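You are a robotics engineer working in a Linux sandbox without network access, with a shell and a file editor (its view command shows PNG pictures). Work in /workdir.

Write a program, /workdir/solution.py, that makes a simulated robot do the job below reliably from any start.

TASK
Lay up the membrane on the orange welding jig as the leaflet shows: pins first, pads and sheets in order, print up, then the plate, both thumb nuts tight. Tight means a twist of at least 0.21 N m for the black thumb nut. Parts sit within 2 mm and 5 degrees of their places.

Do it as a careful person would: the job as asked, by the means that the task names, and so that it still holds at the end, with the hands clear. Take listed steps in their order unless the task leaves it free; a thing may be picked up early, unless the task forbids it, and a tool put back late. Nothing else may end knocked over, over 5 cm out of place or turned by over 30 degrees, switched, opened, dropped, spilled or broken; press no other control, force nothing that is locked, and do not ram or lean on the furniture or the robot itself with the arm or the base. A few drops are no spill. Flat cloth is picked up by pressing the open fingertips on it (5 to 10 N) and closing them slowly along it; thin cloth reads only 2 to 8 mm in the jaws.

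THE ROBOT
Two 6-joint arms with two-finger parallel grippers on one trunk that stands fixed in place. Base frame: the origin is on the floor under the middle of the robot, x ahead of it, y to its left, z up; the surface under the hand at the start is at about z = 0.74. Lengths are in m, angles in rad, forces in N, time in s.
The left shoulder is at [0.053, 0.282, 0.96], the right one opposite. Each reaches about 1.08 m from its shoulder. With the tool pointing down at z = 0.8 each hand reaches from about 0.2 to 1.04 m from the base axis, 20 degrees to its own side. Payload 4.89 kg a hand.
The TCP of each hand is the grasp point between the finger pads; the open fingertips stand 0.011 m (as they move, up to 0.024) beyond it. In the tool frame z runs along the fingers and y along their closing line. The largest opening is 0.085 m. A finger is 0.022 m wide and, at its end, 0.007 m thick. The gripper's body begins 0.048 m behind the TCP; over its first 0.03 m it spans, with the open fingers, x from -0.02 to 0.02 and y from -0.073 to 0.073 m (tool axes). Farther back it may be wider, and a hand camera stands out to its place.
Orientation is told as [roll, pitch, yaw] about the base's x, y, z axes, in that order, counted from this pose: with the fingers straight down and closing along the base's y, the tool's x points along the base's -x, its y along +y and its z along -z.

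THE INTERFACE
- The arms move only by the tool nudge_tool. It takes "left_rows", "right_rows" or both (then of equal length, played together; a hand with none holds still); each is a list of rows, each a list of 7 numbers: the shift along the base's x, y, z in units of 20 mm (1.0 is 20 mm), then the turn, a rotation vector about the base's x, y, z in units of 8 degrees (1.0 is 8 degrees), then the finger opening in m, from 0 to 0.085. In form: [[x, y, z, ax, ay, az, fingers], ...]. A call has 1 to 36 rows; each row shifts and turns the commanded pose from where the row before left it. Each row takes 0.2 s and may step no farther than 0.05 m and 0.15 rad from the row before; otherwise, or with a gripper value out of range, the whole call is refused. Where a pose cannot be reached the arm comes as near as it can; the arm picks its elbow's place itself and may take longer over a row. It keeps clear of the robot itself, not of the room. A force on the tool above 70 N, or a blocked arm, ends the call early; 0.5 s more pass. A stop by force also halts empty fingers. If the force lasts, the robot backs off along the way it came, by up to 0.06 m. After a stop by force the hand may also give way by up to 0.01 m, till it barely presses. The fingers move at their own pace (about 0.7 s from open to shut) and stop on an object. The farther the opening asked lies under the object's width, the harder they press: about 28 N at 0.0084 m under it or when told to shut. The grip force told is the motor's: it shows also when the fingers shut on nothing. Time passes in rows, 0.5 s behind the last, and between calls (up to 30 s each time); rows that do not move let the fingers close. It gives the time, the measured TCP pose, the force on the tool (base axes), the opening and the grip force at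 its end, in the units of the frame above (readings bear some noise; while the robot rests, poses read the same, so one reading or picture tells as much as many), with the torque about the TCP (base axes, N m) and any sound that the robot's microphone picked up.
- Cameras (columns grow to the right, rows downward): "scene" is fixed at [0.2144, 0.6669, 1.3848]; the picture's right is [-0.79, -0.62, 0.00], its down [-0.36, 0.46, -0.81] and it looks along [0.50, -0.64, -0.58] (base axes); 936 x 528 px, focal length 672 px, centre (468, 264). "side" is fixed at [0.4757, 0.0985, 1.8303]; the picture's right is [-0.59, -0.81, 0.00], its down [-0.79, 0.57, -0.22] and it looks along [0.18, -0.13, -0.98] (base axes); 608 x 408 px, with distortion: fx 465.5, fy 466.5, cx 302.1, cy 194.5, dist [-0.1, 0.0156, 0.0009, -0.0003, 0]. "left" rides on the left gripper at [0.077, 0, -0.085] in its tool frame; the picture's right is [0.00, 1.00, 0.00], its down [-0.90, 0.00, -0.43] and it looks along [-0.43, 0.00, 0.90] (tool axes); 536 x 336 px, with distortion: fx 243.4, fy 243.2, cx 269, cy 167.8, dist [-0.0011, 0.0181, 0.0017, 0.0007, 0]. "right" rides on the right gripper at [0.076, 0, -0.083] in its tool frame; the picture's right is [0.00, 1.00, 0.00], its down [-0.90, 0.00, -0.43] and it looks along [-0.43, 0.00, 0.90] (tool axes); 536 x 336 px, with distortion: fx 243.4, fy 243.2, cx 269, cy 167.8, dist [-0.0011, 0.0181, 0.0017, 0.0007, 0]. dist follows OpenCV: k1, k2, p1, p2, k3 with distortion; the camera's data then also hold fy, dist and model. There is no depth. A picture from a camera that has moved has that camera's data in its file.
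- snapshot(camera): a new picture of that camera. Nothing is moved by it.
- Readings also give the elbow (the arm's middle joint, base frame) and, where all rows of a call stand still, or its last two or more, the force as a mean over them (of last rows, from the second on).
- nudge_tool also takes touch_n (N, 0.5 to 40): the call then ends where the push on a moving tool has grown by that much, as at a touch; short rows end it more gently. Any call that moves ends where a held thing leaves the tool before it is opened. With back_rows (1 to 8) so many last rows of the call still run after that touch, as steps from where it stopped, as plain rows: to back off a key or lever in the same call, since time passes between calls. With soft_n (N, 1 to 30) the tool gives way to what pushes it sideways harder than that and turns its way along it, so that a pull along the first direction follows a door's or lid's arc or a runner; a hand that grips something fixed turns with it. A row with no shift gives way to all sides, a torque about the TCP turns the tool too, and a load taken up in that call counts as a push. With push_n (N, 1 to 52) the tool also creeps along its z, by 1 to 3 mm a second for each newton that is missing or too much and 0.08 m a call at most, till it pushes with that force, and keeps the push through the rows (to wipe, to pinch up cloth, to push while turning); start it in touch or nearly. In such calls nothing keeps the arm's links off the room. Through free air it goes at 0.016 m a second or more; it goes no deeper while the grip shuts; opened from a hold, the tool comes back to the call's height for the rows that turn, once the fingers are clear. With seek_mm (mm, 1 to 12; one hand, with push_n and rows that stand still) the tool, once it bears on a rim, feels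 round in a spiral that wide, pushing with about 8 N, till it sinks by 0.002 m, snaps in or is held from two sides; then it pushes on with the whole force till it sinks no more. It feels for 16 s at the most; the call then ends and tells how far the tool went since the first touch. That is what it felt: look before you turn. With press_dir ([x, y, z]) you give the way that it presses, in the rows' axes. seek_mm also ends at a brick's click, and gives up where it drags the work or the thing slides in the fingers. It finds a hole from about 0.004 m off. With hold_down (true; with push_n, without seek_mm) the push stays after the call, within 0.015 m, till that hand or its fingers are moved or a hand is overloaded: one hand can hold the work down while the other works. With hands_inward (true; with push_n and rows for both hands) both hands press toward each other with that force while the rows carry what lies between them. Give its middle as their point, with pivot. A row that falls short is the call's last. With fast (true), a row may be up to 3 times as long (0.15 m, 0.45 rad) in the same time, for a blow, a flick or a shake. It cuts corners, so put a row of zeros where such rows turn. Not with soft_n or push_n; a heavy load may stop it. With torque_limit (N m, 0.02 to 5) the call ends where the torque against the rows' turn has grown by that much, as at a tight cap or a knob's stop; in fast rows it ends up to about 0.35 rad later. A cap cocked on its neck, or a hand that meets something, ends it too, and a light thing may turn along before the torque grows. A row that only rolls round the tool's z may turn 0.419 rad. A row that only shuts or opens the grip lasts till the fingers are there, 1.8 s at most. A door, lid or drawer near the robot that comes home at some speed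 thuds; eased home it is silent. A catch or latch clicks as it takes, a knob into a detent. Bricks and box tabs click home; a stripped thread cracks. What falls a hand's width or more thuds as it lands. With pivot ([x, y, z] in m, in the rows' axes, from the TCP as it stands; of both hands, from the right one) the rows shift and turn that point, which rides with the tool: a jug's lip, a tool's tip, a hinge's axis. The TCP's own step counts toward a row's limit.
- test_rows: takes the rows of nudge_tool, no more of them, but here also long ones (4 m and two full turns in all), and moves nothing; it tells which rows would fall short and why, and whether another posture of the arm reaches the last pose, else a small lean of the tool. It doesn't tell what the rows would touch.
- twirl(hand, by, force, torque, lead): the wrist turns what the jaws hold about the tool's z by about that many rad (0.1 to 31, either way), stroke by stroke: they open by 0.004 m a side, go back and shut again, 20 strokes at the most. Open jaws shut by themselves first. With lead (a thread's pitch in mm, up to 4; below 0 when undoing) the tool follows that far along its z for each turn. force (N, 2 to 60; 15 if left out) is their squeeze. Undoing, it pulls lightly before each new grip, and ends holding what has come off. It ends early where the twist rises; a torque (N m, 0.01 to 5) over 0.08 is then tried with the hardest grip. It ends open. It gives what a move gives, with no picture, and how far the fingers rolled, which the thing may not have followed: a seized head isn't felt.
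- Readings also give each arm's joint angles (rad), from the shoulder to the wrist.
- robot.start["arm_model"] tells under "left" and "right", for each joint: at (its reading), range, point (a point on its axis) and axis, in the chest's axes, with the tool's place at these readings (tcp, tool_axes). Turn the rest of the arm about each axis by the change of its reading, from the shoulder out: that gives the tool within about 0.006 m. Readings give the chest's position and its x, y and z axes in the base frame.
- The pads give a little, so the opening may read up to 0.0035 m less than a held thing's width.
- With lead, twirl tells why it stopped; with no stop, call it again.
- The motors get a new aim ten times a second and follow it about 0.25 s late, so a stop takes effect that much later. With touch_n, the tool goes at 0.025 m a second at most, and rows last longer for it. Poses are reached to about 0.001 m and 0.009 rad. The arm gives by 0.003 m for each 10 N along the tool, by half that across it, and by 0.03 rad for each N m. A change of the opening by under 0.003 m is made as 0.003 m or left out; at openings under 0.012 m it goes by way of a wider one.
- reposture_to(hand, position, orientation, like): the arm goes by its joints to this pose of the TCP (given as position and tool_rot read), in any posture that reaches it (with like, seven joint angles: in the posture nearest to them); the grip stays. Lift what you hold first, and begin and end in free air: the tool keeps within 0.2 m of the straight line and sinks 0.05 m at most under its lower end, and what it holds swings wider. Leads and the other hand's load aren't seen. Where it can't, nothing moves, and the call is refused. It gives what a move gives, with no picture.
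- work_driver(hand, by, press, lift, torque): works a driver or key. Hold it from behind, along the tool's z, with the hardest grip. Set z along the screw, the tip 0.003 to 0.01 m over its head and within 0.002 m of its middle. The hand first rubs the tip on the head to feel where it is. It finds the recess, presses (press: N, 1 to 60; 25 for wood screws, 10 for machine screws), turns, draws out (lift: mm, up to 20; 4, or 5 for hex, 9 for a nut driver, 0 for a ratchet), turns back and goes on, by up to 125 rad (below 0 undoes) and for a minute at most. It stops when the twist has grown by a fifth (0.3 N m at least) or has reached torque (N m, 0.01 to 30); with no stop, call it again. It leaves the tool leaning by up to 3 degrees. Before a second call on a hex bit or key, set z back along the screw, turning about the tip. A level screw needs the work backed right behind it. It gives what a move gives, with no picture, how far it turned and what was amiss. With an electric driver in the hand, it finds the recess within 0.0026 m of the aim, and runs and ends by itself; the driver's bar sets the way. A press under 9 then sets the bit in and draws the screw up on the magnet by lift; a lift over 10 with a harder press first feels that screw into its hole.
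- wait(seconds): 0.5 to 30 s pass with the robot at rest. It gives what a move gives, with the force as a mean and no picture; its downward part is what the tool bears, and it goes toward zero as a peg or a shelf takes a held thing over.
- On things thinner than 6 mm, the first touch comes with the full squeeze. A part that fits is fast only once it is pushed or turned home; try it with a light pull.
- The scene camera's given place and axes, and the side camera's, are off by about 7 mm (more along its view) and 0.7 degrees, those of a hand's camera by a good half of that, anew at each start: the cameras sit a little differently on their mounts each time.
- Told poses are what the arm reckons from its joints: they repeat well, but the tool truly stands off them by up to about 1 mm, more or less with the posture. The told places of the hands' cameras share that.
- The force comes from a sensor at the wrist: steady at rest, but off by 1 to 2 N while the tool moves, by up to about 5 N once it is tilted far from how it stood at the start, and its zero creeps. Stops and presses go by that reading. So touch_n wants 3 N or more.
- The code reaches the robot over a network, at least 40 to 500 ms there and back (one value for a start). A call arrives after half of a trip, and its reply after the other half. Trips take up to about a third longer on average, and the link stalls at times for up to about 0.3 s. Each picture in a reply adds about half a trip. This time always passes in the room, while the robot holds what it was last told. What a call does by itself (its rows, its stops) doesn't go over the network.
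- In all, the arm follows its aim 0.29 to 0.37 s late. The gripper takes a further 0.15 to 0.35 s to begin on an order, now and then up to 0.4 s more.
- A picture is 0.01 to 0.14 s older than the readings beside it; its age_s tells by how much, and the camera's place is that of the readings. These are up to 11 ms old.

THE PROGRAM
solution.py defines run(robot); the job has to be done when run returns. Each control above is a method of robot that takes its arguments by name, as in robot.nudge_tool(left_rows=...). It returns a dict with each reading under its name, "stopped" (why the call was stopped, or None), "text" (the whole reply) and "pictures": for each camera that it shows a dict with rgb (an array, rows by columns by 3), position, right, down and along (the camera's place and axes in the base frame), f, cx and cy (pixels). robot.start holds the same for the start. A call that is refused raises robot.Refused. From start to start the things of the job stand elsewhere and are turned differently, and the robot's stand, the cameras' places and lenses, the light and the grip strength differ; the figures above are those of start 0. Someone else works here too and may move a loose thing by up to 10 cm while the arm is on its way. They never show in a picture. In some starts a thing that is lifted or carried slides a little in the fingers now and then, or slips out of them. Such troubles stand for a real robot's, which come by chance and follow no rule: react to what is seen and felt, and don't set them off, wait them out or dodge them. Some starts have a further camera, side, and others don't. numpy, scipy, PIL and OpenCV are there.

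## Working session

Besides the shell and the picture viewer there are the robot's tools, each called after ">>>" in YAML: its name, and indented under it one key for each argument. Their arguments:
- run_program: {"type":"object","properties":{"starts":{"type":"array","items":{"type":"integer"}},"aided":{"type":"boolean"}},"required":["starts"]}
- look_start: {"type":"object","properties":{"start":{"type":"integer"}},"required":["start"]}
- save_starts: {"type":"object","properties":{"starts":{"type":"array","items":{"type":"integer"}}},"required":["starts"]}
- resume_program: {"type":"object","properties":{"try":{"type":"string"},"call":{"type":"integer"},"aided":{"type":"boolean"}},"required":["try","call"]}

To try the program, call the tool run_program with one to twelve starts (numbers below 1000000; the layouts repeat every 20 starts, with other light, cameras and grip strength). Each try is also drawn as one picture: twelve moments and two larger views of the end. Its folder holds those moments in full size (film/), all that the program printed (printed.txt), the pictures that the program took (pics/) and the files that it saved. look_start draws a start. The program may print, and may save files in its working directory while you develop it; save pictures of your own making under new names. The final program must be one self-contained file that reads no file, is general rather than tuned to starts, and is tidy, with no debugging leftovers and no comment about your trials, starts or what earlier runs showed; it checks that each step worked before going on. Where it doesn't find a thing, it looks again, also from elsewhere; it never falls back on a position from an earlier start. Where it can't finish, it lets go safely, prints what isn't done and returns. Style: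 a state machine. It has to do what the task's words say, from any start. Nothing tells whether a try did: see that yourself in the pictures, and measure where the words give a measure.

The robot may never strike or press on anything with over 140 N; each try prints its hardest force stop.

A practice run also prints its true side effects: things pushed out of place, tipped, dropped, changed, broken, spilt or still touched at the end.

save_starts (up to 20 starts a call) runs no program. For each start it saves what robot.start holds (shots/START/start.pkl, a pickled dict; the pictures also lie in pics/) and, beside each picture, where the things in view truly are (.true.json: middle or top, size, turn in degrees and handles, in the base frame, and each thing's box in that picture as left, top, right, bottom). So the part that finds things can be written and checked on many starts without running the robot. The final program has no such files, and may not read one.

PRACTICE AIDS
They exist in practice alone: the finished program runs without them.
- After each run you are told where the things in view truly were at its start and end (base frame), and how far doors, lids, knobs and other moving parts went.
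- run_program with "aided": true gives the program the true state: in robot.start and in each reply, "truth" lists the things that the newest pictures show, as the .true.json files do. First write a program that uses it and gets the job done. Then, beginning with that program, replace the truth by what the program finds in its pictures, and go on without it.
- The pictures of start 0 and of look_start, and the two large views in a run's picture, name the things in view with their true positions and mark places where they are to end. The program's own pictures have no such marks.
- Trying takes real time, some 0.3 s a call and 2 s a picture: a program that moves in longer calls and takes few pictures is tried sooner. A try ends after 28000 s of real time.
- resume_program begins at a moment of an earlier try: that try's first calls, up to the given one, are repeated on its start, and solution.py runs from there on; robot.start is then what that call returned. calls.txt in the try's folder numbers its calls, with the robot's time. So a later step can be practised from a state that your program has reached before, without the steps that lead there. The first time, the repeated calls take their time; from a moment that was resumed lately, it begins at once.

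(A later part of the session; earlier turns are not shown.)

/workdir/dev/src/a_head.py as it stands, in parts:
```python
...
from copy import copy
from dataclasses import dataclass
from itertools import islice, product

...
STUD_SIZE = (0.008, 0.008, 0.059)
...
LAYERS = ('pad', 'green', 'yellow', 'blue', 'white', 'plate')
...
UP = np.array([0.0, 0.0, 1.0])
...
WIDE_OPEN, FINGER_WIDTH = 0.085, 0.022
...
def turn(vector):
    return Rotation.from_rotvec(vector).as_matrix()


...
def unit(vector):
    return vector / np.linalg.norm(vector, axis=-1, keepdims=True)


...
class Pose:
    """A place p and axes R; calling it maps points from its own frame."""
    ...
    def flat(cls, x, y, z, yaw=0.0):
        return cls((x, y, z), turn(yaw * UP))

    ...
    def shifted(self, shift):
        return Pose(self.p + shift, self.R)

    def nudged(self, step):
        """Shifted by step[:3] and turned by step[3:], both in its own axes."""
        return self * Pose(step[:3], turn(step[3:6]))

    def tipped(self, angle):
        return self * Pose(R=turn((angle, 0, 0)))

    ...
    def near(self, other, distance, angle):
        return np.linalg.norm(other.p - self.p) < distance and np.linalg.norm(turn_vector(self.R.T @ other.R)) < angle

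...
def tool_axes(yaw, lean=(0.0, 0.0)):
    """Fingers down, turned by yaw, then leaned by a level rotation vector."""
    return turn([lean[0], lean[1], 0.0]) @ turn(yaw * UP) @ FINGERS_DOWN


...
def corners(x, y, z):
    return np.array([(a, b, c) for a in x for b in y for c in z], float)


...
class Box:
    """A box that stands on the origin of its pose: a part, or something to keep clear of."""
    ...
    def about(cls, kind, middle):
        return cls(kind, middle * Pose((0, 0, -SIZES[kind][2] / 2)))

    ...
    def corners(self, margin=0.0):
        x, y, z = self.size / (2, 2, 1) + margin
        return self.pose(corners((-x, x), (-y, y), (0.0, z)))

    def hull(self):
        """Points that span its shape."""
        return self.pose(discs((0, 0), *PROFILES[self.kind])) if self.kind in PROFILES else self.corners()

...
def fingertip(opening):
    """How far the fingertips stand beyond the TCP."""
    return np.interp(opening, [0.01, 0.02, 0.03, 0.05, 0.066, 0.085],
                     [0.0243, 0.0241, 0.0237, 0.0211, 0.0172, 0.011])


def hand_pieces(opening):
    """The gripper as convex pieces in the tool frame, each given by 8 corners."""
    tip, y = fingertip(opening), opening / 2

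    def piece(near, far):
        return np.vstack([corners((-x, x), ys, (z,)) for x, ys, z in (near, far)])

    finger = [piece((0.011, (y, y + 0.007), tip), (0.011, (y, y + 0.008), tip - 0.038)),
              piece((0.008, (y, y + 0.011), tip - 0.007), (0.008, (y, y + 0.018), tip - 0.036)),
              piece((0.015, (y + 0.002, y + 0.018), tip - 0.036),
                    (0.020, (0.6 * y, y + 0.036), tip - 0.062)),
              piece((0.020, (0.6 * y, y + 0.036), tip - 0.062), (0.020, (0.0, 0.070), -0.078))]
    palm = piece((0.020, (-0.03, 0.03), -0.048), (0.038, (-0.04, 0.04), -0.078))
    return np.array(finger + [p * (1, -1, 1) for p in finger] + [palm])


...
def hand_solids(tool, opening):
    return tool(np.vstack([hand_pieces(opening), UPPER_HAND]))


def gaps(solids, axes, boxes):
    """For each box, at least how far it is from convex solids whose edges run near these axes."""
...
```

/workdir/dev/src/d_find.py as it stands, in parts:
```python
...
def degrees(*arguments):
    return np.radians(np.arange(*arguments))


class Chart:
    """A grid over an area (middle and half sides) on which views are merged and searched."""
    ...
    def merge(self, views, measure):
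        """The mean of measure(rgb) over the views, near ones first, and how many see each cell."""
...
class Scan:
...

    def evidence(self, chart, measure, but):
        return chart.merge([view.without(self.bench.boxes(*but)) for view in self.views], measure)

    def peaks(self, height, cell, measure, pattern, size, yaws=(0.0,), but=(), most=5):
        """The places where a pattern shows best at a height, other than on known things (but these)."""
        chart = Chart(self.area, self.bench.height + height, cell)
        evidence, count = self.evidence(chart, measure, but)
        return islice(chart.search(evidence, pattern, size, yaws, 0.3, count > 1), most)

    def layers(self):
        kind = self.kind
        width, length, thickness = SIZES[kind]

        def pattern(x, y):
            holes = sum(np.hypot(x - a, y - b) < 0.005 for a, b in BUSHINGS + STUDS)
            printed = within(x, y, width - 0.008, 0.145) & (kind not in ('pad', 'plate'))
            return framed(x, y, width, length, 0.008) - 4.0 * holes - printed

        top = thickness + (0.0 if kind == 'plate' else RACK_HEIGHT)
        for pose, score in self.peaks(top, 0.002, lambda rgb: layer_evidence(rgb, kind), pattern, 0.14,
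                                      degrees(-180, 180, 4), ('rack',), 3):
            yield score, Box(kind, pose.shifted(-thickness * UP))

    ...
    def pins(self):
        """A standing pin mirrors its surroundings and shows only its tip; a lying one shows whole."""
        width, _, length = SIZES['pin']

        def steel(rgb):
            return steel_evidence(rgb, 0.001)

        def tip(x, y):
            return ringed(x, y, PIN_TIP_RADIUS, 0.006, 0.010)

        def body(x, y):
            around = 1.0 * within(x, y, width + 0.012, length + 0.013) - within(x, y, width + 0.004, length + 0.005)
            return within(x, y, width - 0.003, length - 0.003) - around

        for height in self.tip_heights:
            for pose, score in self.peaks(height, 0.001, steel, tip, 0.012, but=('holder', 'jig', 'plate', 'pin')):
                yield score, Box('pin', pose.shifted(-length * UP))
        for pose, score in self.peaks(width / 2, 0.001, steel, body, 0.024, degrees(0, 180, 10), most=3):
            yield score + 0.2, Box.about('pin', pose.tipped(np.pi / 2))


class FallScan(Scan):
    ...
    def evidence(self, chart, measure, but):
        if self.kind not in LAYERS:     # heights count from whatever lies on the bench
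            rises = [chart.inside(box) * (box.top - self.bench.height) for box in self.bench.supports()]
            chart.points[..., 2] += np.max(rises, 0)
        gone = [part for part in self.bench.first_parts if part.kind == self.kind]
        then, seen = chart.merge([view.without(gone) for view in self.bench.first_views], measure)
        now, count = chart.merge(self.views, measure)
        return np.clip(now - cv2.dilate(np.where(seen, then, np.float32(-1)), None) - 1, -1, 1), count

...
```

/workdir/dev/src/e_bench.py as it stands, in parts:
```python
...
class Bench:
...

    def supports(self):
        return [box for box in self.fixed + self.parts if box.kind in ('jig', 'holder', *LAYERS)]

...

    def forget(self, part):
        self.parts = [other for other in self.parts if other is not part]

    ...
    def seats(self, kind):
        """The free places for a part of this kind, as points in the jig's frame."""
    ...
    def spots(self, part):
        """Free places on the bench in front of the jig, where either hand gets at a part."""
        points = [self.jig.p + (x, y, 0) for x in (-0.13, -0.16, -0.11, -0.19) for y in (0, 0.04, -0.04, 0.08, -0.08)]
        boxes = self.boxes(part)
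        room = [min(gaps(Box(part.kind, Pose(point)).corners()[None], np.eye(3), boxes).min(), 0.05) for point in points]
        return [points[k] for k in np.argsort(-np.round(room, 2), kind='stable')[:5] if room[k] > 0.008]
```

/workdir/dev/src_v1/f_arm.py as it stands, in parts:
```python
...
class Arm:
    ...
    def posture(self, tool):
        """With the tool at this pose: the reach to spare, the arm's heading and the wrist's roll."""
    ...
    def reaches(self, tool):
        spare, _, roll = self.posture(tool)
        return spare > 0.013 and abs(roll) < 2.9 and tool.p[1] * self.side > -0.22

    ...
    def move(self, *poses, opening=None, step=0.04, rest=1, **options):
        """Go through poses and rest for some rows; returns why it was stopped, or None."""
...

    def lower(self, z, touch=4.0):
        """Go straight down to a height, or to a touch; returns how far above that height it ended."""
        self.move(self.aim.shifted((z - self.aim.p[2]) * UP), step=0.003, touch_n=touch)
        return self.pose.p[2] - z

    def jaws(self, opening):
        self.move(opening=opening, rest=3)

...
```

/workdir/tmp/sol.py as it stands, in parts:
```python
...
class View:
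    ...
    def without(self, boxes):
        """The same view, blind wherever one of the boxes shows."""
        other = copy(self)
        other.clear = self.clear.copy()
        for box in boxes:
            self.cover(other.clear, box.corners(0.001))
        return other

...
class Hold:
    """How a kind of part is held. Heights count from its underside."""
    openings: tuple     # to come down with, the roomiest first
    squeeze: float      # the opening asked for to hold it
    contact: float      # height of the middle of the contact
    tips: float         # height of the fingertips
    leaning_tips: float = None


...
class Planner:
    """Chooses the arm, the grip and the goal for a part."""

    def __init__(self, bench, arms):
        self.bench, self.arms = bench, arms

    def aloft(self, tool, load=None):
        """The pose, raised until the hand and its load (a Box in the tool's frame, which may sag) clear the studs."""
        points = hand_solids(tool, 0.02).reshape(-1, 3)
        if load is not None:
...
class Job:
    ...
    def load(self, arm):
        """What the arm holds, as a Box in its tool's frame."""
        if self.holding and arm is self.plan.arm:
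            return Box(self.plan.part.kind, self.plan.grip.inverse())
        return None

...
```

View /workdir/tmp/a.png

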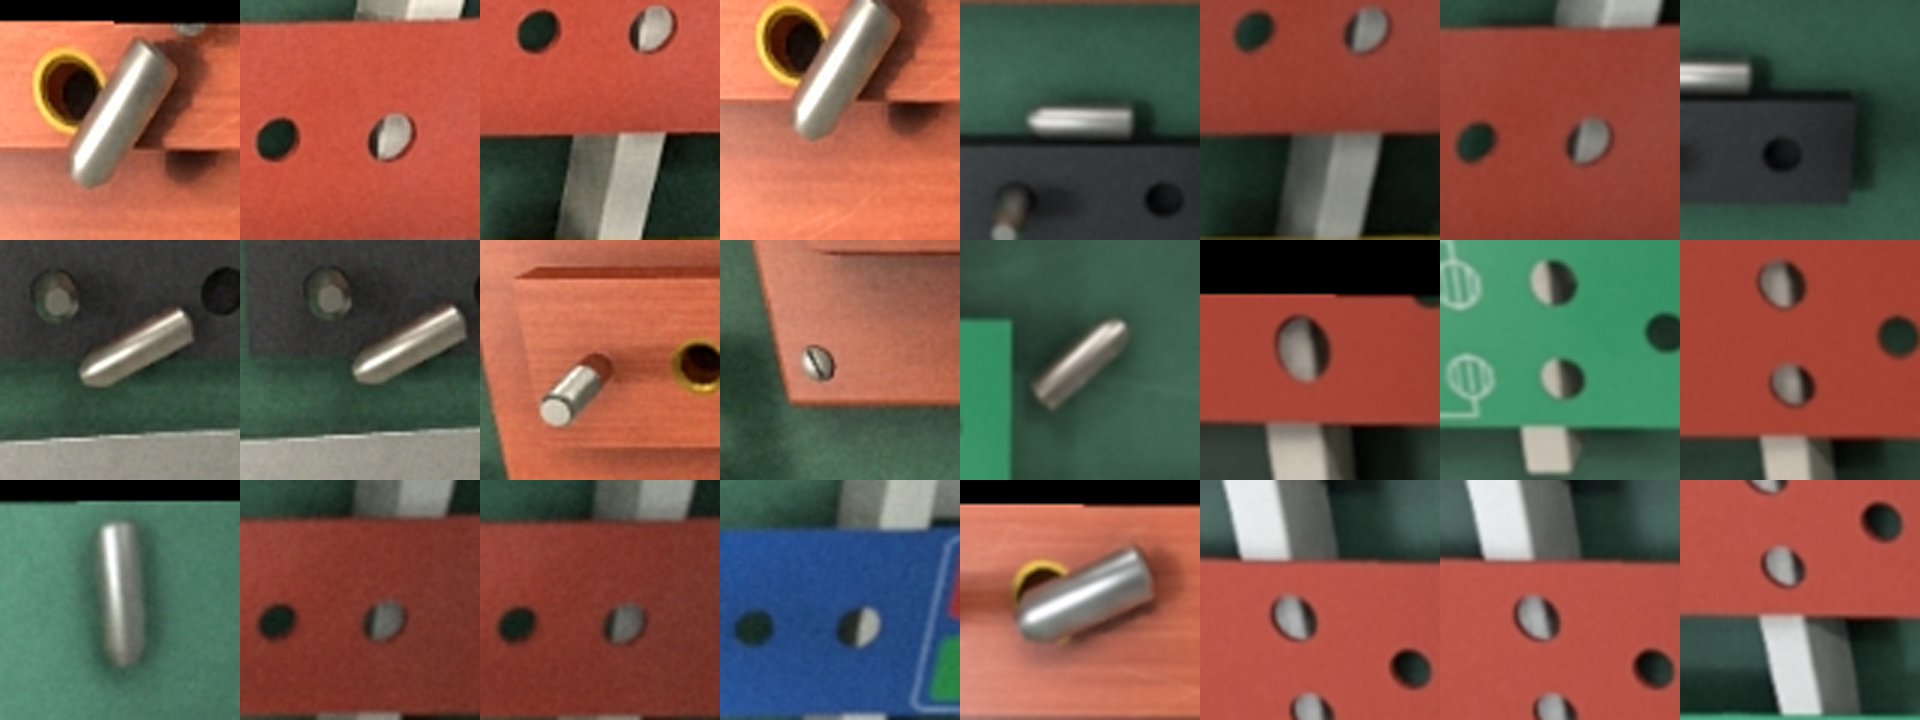

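```bash
cd /workdir && python3 - <<'P'
p='dev/src/d_find.py'; s=open(p).read()
s=s.replace('''    def evidence(self, chart, measure, but):
        return chart.merge([view.without(self.bench.boxes(*but)) for view in self.views], measure)

    def peaks(self, height, cell, measure, pattern, size, yaws=(0.0,), but=(), most=5):
        """The places where a pattern shows best at a height, other than on known things (but these)."""
        chart = Chart(self.area, self.bench.height + height, cell)
        evidence, count = self.evidence(chart, measure, but)
        return''','''    def evidence(self, chart, measure, hidden):
        hidden = self.bench.boxes() if hidden is None else hidden
        return chart.merge([view.without(hidden) for view in self.views], measure)

    def peaks(self, height, cell, measure, pattern, size, yaws=(0.0,), hidden=None, most=5):
        """The places where a pattern shows best at a height, other than on known things (or just on these)."""
        chart = Chart(self.area, self.bench.height + height, cell)
        evidence, count = self.evidence(chart, measure, hidden)
        return''')
s=s.replace("degrees(-180, 180, 4), ('rack',), 3):","degrees(-180, 180, 4), self.bench.boxes('rack'), 3):")
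s=s.replace('''        for height in self.tip_heights:
            for pose, score in self.peaks(height, 0.001, steel, tip, 0.012, but=('holder', 'jig', 'plate', 'pin')):
''','''        hidden = self.bench.boxes('holder', 'jig', 'plate', 'pin')
        for height in self.tip_heights:
            for pose, score in self.peaks(height, 0.001, steel, tip, 0.012, hidden=hidden):
''')
s=s.replace("    def evidence(self, chart, measure, but):\n        if self.kind not in","    def evidence(self, chart, measure, hidden):\n        if self.kind not in")
s=s.replace("now, count = chart.merge(self.views, measure)","now, count = super().evidence(chart, measure, hidden or [])")
open(p,'w').write(s)

p='dev/src/a_head.py'; s=open(p).read()
s=s.replace("from dataclasses import dataclass\n","from dataclasses import dataclass, replace\nfrom functools import lru_cache\n")
s=s.replace("def hand_pieces(opening):","@lru_cache\ndef hand_pieces(opening):")
open(p,'w').write(s)

p='dev/src/e_bench.py'; s=open(p).read()
s=s.replace('''    def forget(self, part):''','''    def undisturbed(self, part):
        return any(map(part.coincides, self.first_parts))

    def ceiling(self):
        """A height that is clear of all but the leaflet."""
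        return max(box.top for box in self.boxes('leaflet', 'wall')) + 0.012

    def forget(self, part):''')
open(p,'w').write(s)

p='dev/src/f_arm.py'; s=open(p).read()
old=s[s.index("    def lower(self, z"):s.index("    def jaws(self")]
s=s.replace(old,'''    def advance(self, shift, touch):
        """Go slowly by a shift, or up to a touch; returns how much of the way is left."""
        goal = self.aim.shifted(shift)
        self.move(goal, step=0.003, touch_n=touch)
        return (goal.p - self.pose.p) @ unit(shift)

    def lower(self, z, touch):
        """Go straight down to a height, or to a touch; returns how far above that height it ended."""
        return self.advance(min(z - self.aim.p[2], -1e-4) * UP, touch)

''')
open(p,'w').write(s)
P
cat > dev/src/g_plan.py <<'P'


# ---------------------------------------------------------------- planning a grip

@dataclass
class Hold:
    """How a kind of part is held."""
    room: tuple         # by how much the jaws are wider than the part as they come, the roomiest first
    squeeze: float      # by how much they are asked to be narrower than it
    contact: float      # height of the contact over its underside
    depths: tuple       # how far the fingertips go under the contact, when straight and when leaning


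HOLDS = {'pin': Hold((0.014, 0.006), 0.006, 0.019, (0.004, 0.008)),
         'nut': Hold((0.015, 0.008), 0.006, 0.012, (0.007, 0.010)),
         'plate': Hold((0.014, 0.008), 0.010, 0.006, (0.004, 0.0045))}
SHEET_HOLD = Hold((0.014, 0.008), 0.004, 0.0, (0.008, 0.008))
LEAST_DEPTH = 0.0036        # the fingertips are chamfered
LEANS = (0.0, 0.2, 0.35, 0.5, 0.65, 0.8, 0.95)
YAWS = degrees(0, 360, 10)


@dataclass
class Plan:
    part: Box
    grip: Pose = None       # the tool in the part's frame
    width: float = None     # of the part between the jaws
    cost: float = 0.0
    rest: float = None      # the tilt at which the part is set down on the bench, unless it goes onto the jig
    pressing: bool = False  # whether the fingertips have to press on what the part lies on
    arm: Arm = None
    opening: float = None
    start: Pose = None      # of the part
    goal: Pose = None
    held: Pose = None       # the grip as last seen

    @property
    def hold(self):
        return HOLDS.get(self.part.kind, SHEET_HOLD)

    @property
    def way(self):
        """From where the fingers come."""
        return self.part.pose.R[:, 2] if self.part.kind in LAYERS else UP


def pinch(width, depth, lean):
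    """A tool that shuts along x on the origin, its fingertips this much lower. Its camera is toward y, and uppermost."""
    R = turn((lean, 0, 0)) @ tool_axes(-np.pi / 2)
    slope = max(np.tan(lean), 1e-6)
    chord = (-depth * slope, min(depth / slope, FINGER_WIDTH / np.cos(lean) - depth * slope))
    lowest_corner = np.array([0, -np.mean(chord), -depth])
    return Pose(lowest_corner + FINGER_WIDTH / 2 * R[:, 0] - fingertip(width) * R[:, 2], R)


def pinches(hold, width):
    """Each pinch that may hold a part, with its lean and how much worse it is than the best."""
    for lean in LEANS:
        full = hold.depths[lean > 0]
        for depth in {max(share * full, LEAST_DEPTH) for share in (1, 0.7, 0.45)}:
            yield pinch(width, depth, lean), lean, 2 * lean + 1.5 * (1 - depth / full)


def layer_grips(part):
    """A layer is taken by its long edges, best with most of it in view of the camera."""
    plan = Plan(part, width=part.size[0])
    heavy = part.kind == 'plate'
    offsets = np.linspace(-0.06, 0.06, 7) if heavy else np.r_[np.arange(-0.111, 0.11, 0.011), 0.114]
    for end, offset in product((0, np.pi), offsets):
        frame = Pose.flat(0, 0, plan.hold.contact, end) * Pose((0, offset, 0))
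        cost = 30 * abs(offset) if heavy else 10 * abs(offset - 0.021) + 1000 * max(abs(offset) - 0.05, 0) ** 2
        for tool, _, penalty in pinches(plan.hold, plan.width):
            yield replace(plan, grip=frame * tool, cost=cost + penalty)
        if part.kind == 'pad':
            yield replace(plan, grip=frame * pinch(plan.width, -0.0012, 0.0), cost=cost + 4, pressing=True)


def round_grips(part, on_bench):
    """A pin or nut goes onto the jig only from a straight grip; else it is set down, and righted step by step."""
    plan, tilt = Plan(part), part.pose.tilt
    if part.kind == 'nut':
        rests = [rest for rest in (0.0, np.pi / 2, np.pi) if -0.5 < tilt - rest < 2.0]
    else:
        rests = [0.0] * (tilt < 0.6 or on_bench) + [np.pi / 2] * (tilt >= 0.6)
    manners = [(part.size[0], plan.hold.contact, end, rests) for end in (0, np.pi)[:1 if part.upright else 2]]
    if part.kind == 'pin' and tilt > 1.2:       # between its two ends
        manners += [(part.size[2], part.size[2] / 2, end, [np.pi / 2]) for end in (np.pi / 2, -np.pi / 2)]
    for width, height, end, rests in manners:
        frame = Pose(height * UP).tipped(0 if part.upright else -tilt) * Pose.flat(0, 0, 0, end)
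        for tool, lean, penalty in pinches(plan.hold, width):
            if part.upright and not lean:
                yield replace(plan, grip=frame * tool, width=width, cost=penalty)
            for rest, side in product(rests, (0.0,) if lean else (0.0, -0.007, 0.007)):
                cost = 10 + 6 * rest + penalty + 100 * abs(side) + (width != part.size[0])
                yield replace(plan, grip=frame * tool.shifted((0, side, 0)), width=width, cost=cost, rest=rest)


def starts(part):
    """The poses that a part may be taken to have, each with a penalty."""
    if part.kind == 'plate':        # its edges turn it into line with jaws that are a little canted
        return [(part.pose.nudged((0, 0, abs(cant) * part.size[0] / 2, 0, cant, 0)), 12 * abs(cant))
                for cant in (0.0, -0.04, 0.04, -0.07, 0.07)]
    if part.kind in LAYERS:
        return [(part.pose, 0.0)]
    tilt = 0.0 if part.upright else part.pose.tilt
    hinges = YAWS if np.sin(tilt) < 0.1 else [part.pose.hinge]
    return [(Box.about(part.kind, Pose.flat(*part.middle, hinge).tipped(tilt)).pose, 0.0) for hinge in hinges]


class Planner:
    """Chooses the arm, the grip and the goal for a part."""

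    def __init__(self, bench):
        self.bench = bench
        self.failures = []      # tool poses from which a part could not be taken

    def aloft(self, tool, load=None):
        """The pose, raised until the hand and its load (a Box in the tool's frame, which may sag) are clear."""
        points = hand_solids(tool, 0.02).reshape(-1, 3)
        if load is not None:
            points = np.vstack([points, tool(load.corners()) - 0.08 * load.size[1] * UP])
        return tool.shifted(max(self.bench.ceiling() - points[:, 2].min(), 0) * UP)

    def cost(self, arm, tool, openings, boxes, way=UP):
        """How awkward it is to come down to a pose and to have these openings there; infinite if it cannot be done."""
        if not arm.reaches(tool):
            return np.inf
        solids = np.vstack([hand_solids(tool, opening) for opening in openings])
        over_bench = solids[..., 2].min() - self.bench.height
        if over_bench < 0.0005 or not arm.reaches(tool.shifted(max(STUD_SIZE[2] + 0.025 - over_bench, 0) * UP)):
            return np.inf
        solids = np.vstack([solids, *(hand_solids(tool, openings[0]) + rise * way for rise in (0.02, 0.05))])
        room = gaps(solids, tool.R, boxes) if boxes else np.ones(1)
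        if room.min() < 0.0005:
            return np.inf
        wanted = np.array([0.03 if box.kind in ('leaflet', 'wall') else 0.01 for box in boxes])
        spare, _, roll = arm.posture(tool)
        return np.sum(np.maximum(1 - room / wanted, 0) ** 2) + 0.03 * roll ** 2 + 0.3 * max(1 - spare / 0.08, 0)

    def goals(self, plan):
        """Where the part may go: its free places on the jig, or spots on the bench."""
        part = plan.part
        if plan.rest is None:
            yaws = [0.0] if part.kind in LAYERS else YAWS
            return [plan.arm.jig * Pose.flat(*seat, yaw) for seat in self.bench.seats(part.kind) for yaw in yaws]
        resting = Box.about(part.kind, Pose().tipped(plan.rest))
        part_low = resting.hull()[:, 2].min()
        hand_low = hand_solids(resting.pose * plan.grip, plan.width)[..., 2].min() - 0.001
        low = np.clip(hand_low, part_low - 0.007, part_low)
        yaws = (0.0, np.pi) if plan.rest == np.pi / 2 else YAWS[::3]
        return [Pose.flat(*spot - low * UP, yaw) * resting.pose for spot in self.bench.spots(part) for yaw in yaws]

    def with_start(self, plan):
        """The plan with the least awkward way to take the part."""
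        boxes = self.bench.near(plan.part.middle, plan.part)
        options = []
        for (start, penalty), (rank, room) in product(starts(plan.part), enumerate(plan.hold.room)):
            tool, opening = start * plan.grip, plan.width + room
            penalty += 0.3 * rank + 3 * sum(tool.near(failure, 0.005, 0.12) for failure in self.failures)
            cost = plan.cost + penalty + self.cost(plan.arm, tool, (opening, plan.width), boxes, plan.way)
            options.append(replace(plan, start=start, opening=opening, cost=cost))
        return min(options, key=lambda option: option.cost)

    def with_goal(self, plan):
        """The plan with the least awkward goal."""
        stack = [part for part in self.bench.parts if part.placed and part.kind in LAYERS]
        boxes = self.bench.near(self.bench.jig.p, plan.part, *stack)
        options = [replace(plan, cost=np.inf)]
        for goal in self.goals(plan):
            cost = self.cost(plan.arm, goal * plan.grip, (plan.width + plan.hold.room[-1], plan.width), boxes)
            options.append(replace(plan, goal=goal, cost=plan.cost + cost + 3 * np.linalg.norm(goal.p - plan.start.p)))
        return min(options, key=lambda option: option.cost)

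    def plan(self, part, arms):
        """The best plan for one of these arms; its cost is infinite if there is none."""
        on_bench = part.hull()[:, 2].min() < self.bench.height + 0.002 and abs(part.pose.tilt - np.pi / 2) < 0.05
        grips = layer_grips(part) if part.kind in LAYERS else round_grips(part, on_bench)
        best = Plan(part, cost=np.inf)
        for grip, arm in product(sorted(grips, key=lambda grip: grip.cost), arms):
            if grip.cost < best.cost:
                plan = self.with_start(replace(grip, arm=arm))
                if plan.cost < best.cost:
                    best = min(best, self.with_goal(plan), key=lambda option: option.cost)
        return best
P
python3 - <<'P'
p='/workdir/dev/src/e_bench.py'; s=open(p).read()
s=s.replace('''    def supports(self):''','''    def near(self, point, *but):
        """What a hand at work near a point might meet."""
        return [box for box in self.boxes(*but) if np.linalg.norm(box.middle - point) < 0.2 + max(box.size)]

    def supports(self):''')
open(p,'w').write(s)
P
tmp/py tmp/layouts.py | cut -c1-260
```

```text
0 J (0.72, 0.017) plate [(0.91, 0.017, -91.0)] pins [(0.86, 0.15), (0.85, 0.02), (0.8, -0.08)] nuts [(0.81, 0.15), (0.59, 0.03)]
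1 J (0.57, 0.017) plate [(0.76, 0.015, -92.0)] pins [(0.68, 0.06, 'h'), (0.7, 0.03), (0.49, -0.02)] nuts [(0.81, 0.23), (0.4, -0.32)]
2 J (0.62, -0.033) plate [(0.795, -0.028, -96.0)] pins [(0.7, 0.05), (0.73, -0.03, 'h'), (0.73, -0.07, 'h')] nuts [(0.7, 0.1), (0.87, -0.35)]
3 J (0.77, -0.033) plate [(0.942, -0.02, -89.0)] pins [(0.65, 0.21), (0.88, -0.03, 'h'), (0.84, -0.03)] nuts [(0.68, 0.13), (0.63, -0.02)]
4 J (0.77, 0.067) plate [(0.952, 0.087, -93.0)] pins [(0.6, 0.22), (0.88, 0.07, 'h'), (0.86, -0.03)] nuts [(0.6, 0.3), (0.91, -0.09)]
5 J (0.72, 0.067) plate [(0.887, 0.054, -84.0)] pins [(0.81, 0.18), (0.78, 0.08), (0.79, 0.03)] nuts [(1.1, 0.22), (0.58, -0.14)]
6 J (0.77, -0.033) plate [(0.944, -0.076, -96.0)] pins [(0.97, 0.1), (0.88, -0.03, 'h'), (0.84, -0.15)] nuts [(0.98, 0.14), (0.81, -0.2)]
7 J (0.67, 0.017) plate [(0.86, 0.017, -91.0)] pins [(0.8, 0.13), (0.78, 0.02, 'h'), (0.77, -0.09)] nuts [(0.48, 0.36), (0.8, -0.07)]
8 J (0.62, -0.033) plate [(0.79, -0.014, -87.0)] pins [(0.69, 0.05, ('L', 93.0)), (0.73, -0.03, 'h'), (0.73, -0.07, 'h')] nuts [(0.72, 0.1), (0.49, -0.29)]
9 J (0.77, 0.067) plate [(0.947, 0.084, -91.0)] pins [(0.89, 0.15), (0.83, 0.07), (0.88, 0.03, 'h')] nuts [(0.64, 0.28), (0.84, 0.01)]
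10 J (0.77, 0.117) plate [(0.94, 0.135, -90.0)] pins [(0.84, 0.2, ('L', 92.0)), (0.83, 0.17), (0.84, 0.06)] nuts [(0.87, 0.23), (0.84, -0.0)]
11 J (0.62, -0.033) plate [(0.819, -0.046, -89.0)] pins [(0.71, -0.01), (0.73, -0.03, 'h'), (0.73, -0.17)] nuts [(0.74, 0.06), (0.86, -0.26)]
12 J (0.62, 0.017) plate [(0.8, 0.025, -97.0)] pins [(0.43, 0.27), (0.73, 0.02, 'h'), (0.84, -0.15)] nuts [(0.49, 0.15), (0.86, -0.26)]
13 J (0.67, 0.117) plate [(0.85, 0.093, -89.0)] pins [(0.5, 0.31), (0.78, 0.12, 'h'), (0.51, -0.07)] nuts [(0.57, 0.26), (0.54, -0.18)]
14 J (0.67, -0.033) plate [(0.856, -0.101, -89.0)] pins [(0.85, 0.05), (0.78, -0.03, 'h'), (0.79, -0.15)] nuts [(0.93, 0.21), (0.91, -0.32)]
15 J (0.72, 0.067) plate [(0.892, 0.069, -88.0)] pins [(0.66, 0.2), (0.83, 0.07, 'h'), (0.65, -0.1)] nuts [(0.96, 0.38), (0.58, -0.02)]
16 J (0.67, 0.117) plate [(0.86, 0.106, -86.0)] pins [(0.78, 0.2), (0.78, 0.12, 'h'), (0.78, 0.07, 'h')] nuts [(0.79, 0.01)]
17 J (0.62, -0.033) plate [(0.804, -0.035, -93.0)] pins [(0.73, 0.01, 'h'), (0.73, -0.03, 'h'), (0.73, -0.07, 'h')] nuts [(0.71, 0.06), (0.49, -0.23)]
18 J (0.67, 0.117) plate [(0.861, 0.122, -87.0)] pins [(0.77, 0.19), (0.78, 0.12, 'h'), (0.79, 0.02)] nuts [(0.48, 0.33), (0.89, -0.11)]
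19 J (0.72, 0.117) plate [(0.92, 0.135, -92.0)] pins [(0.82, 0.25), (0.83, 0.12, 'h'), (0.79, 0.09)] nuts [(0.94, 0.31), (0.84, 0.01)]
```

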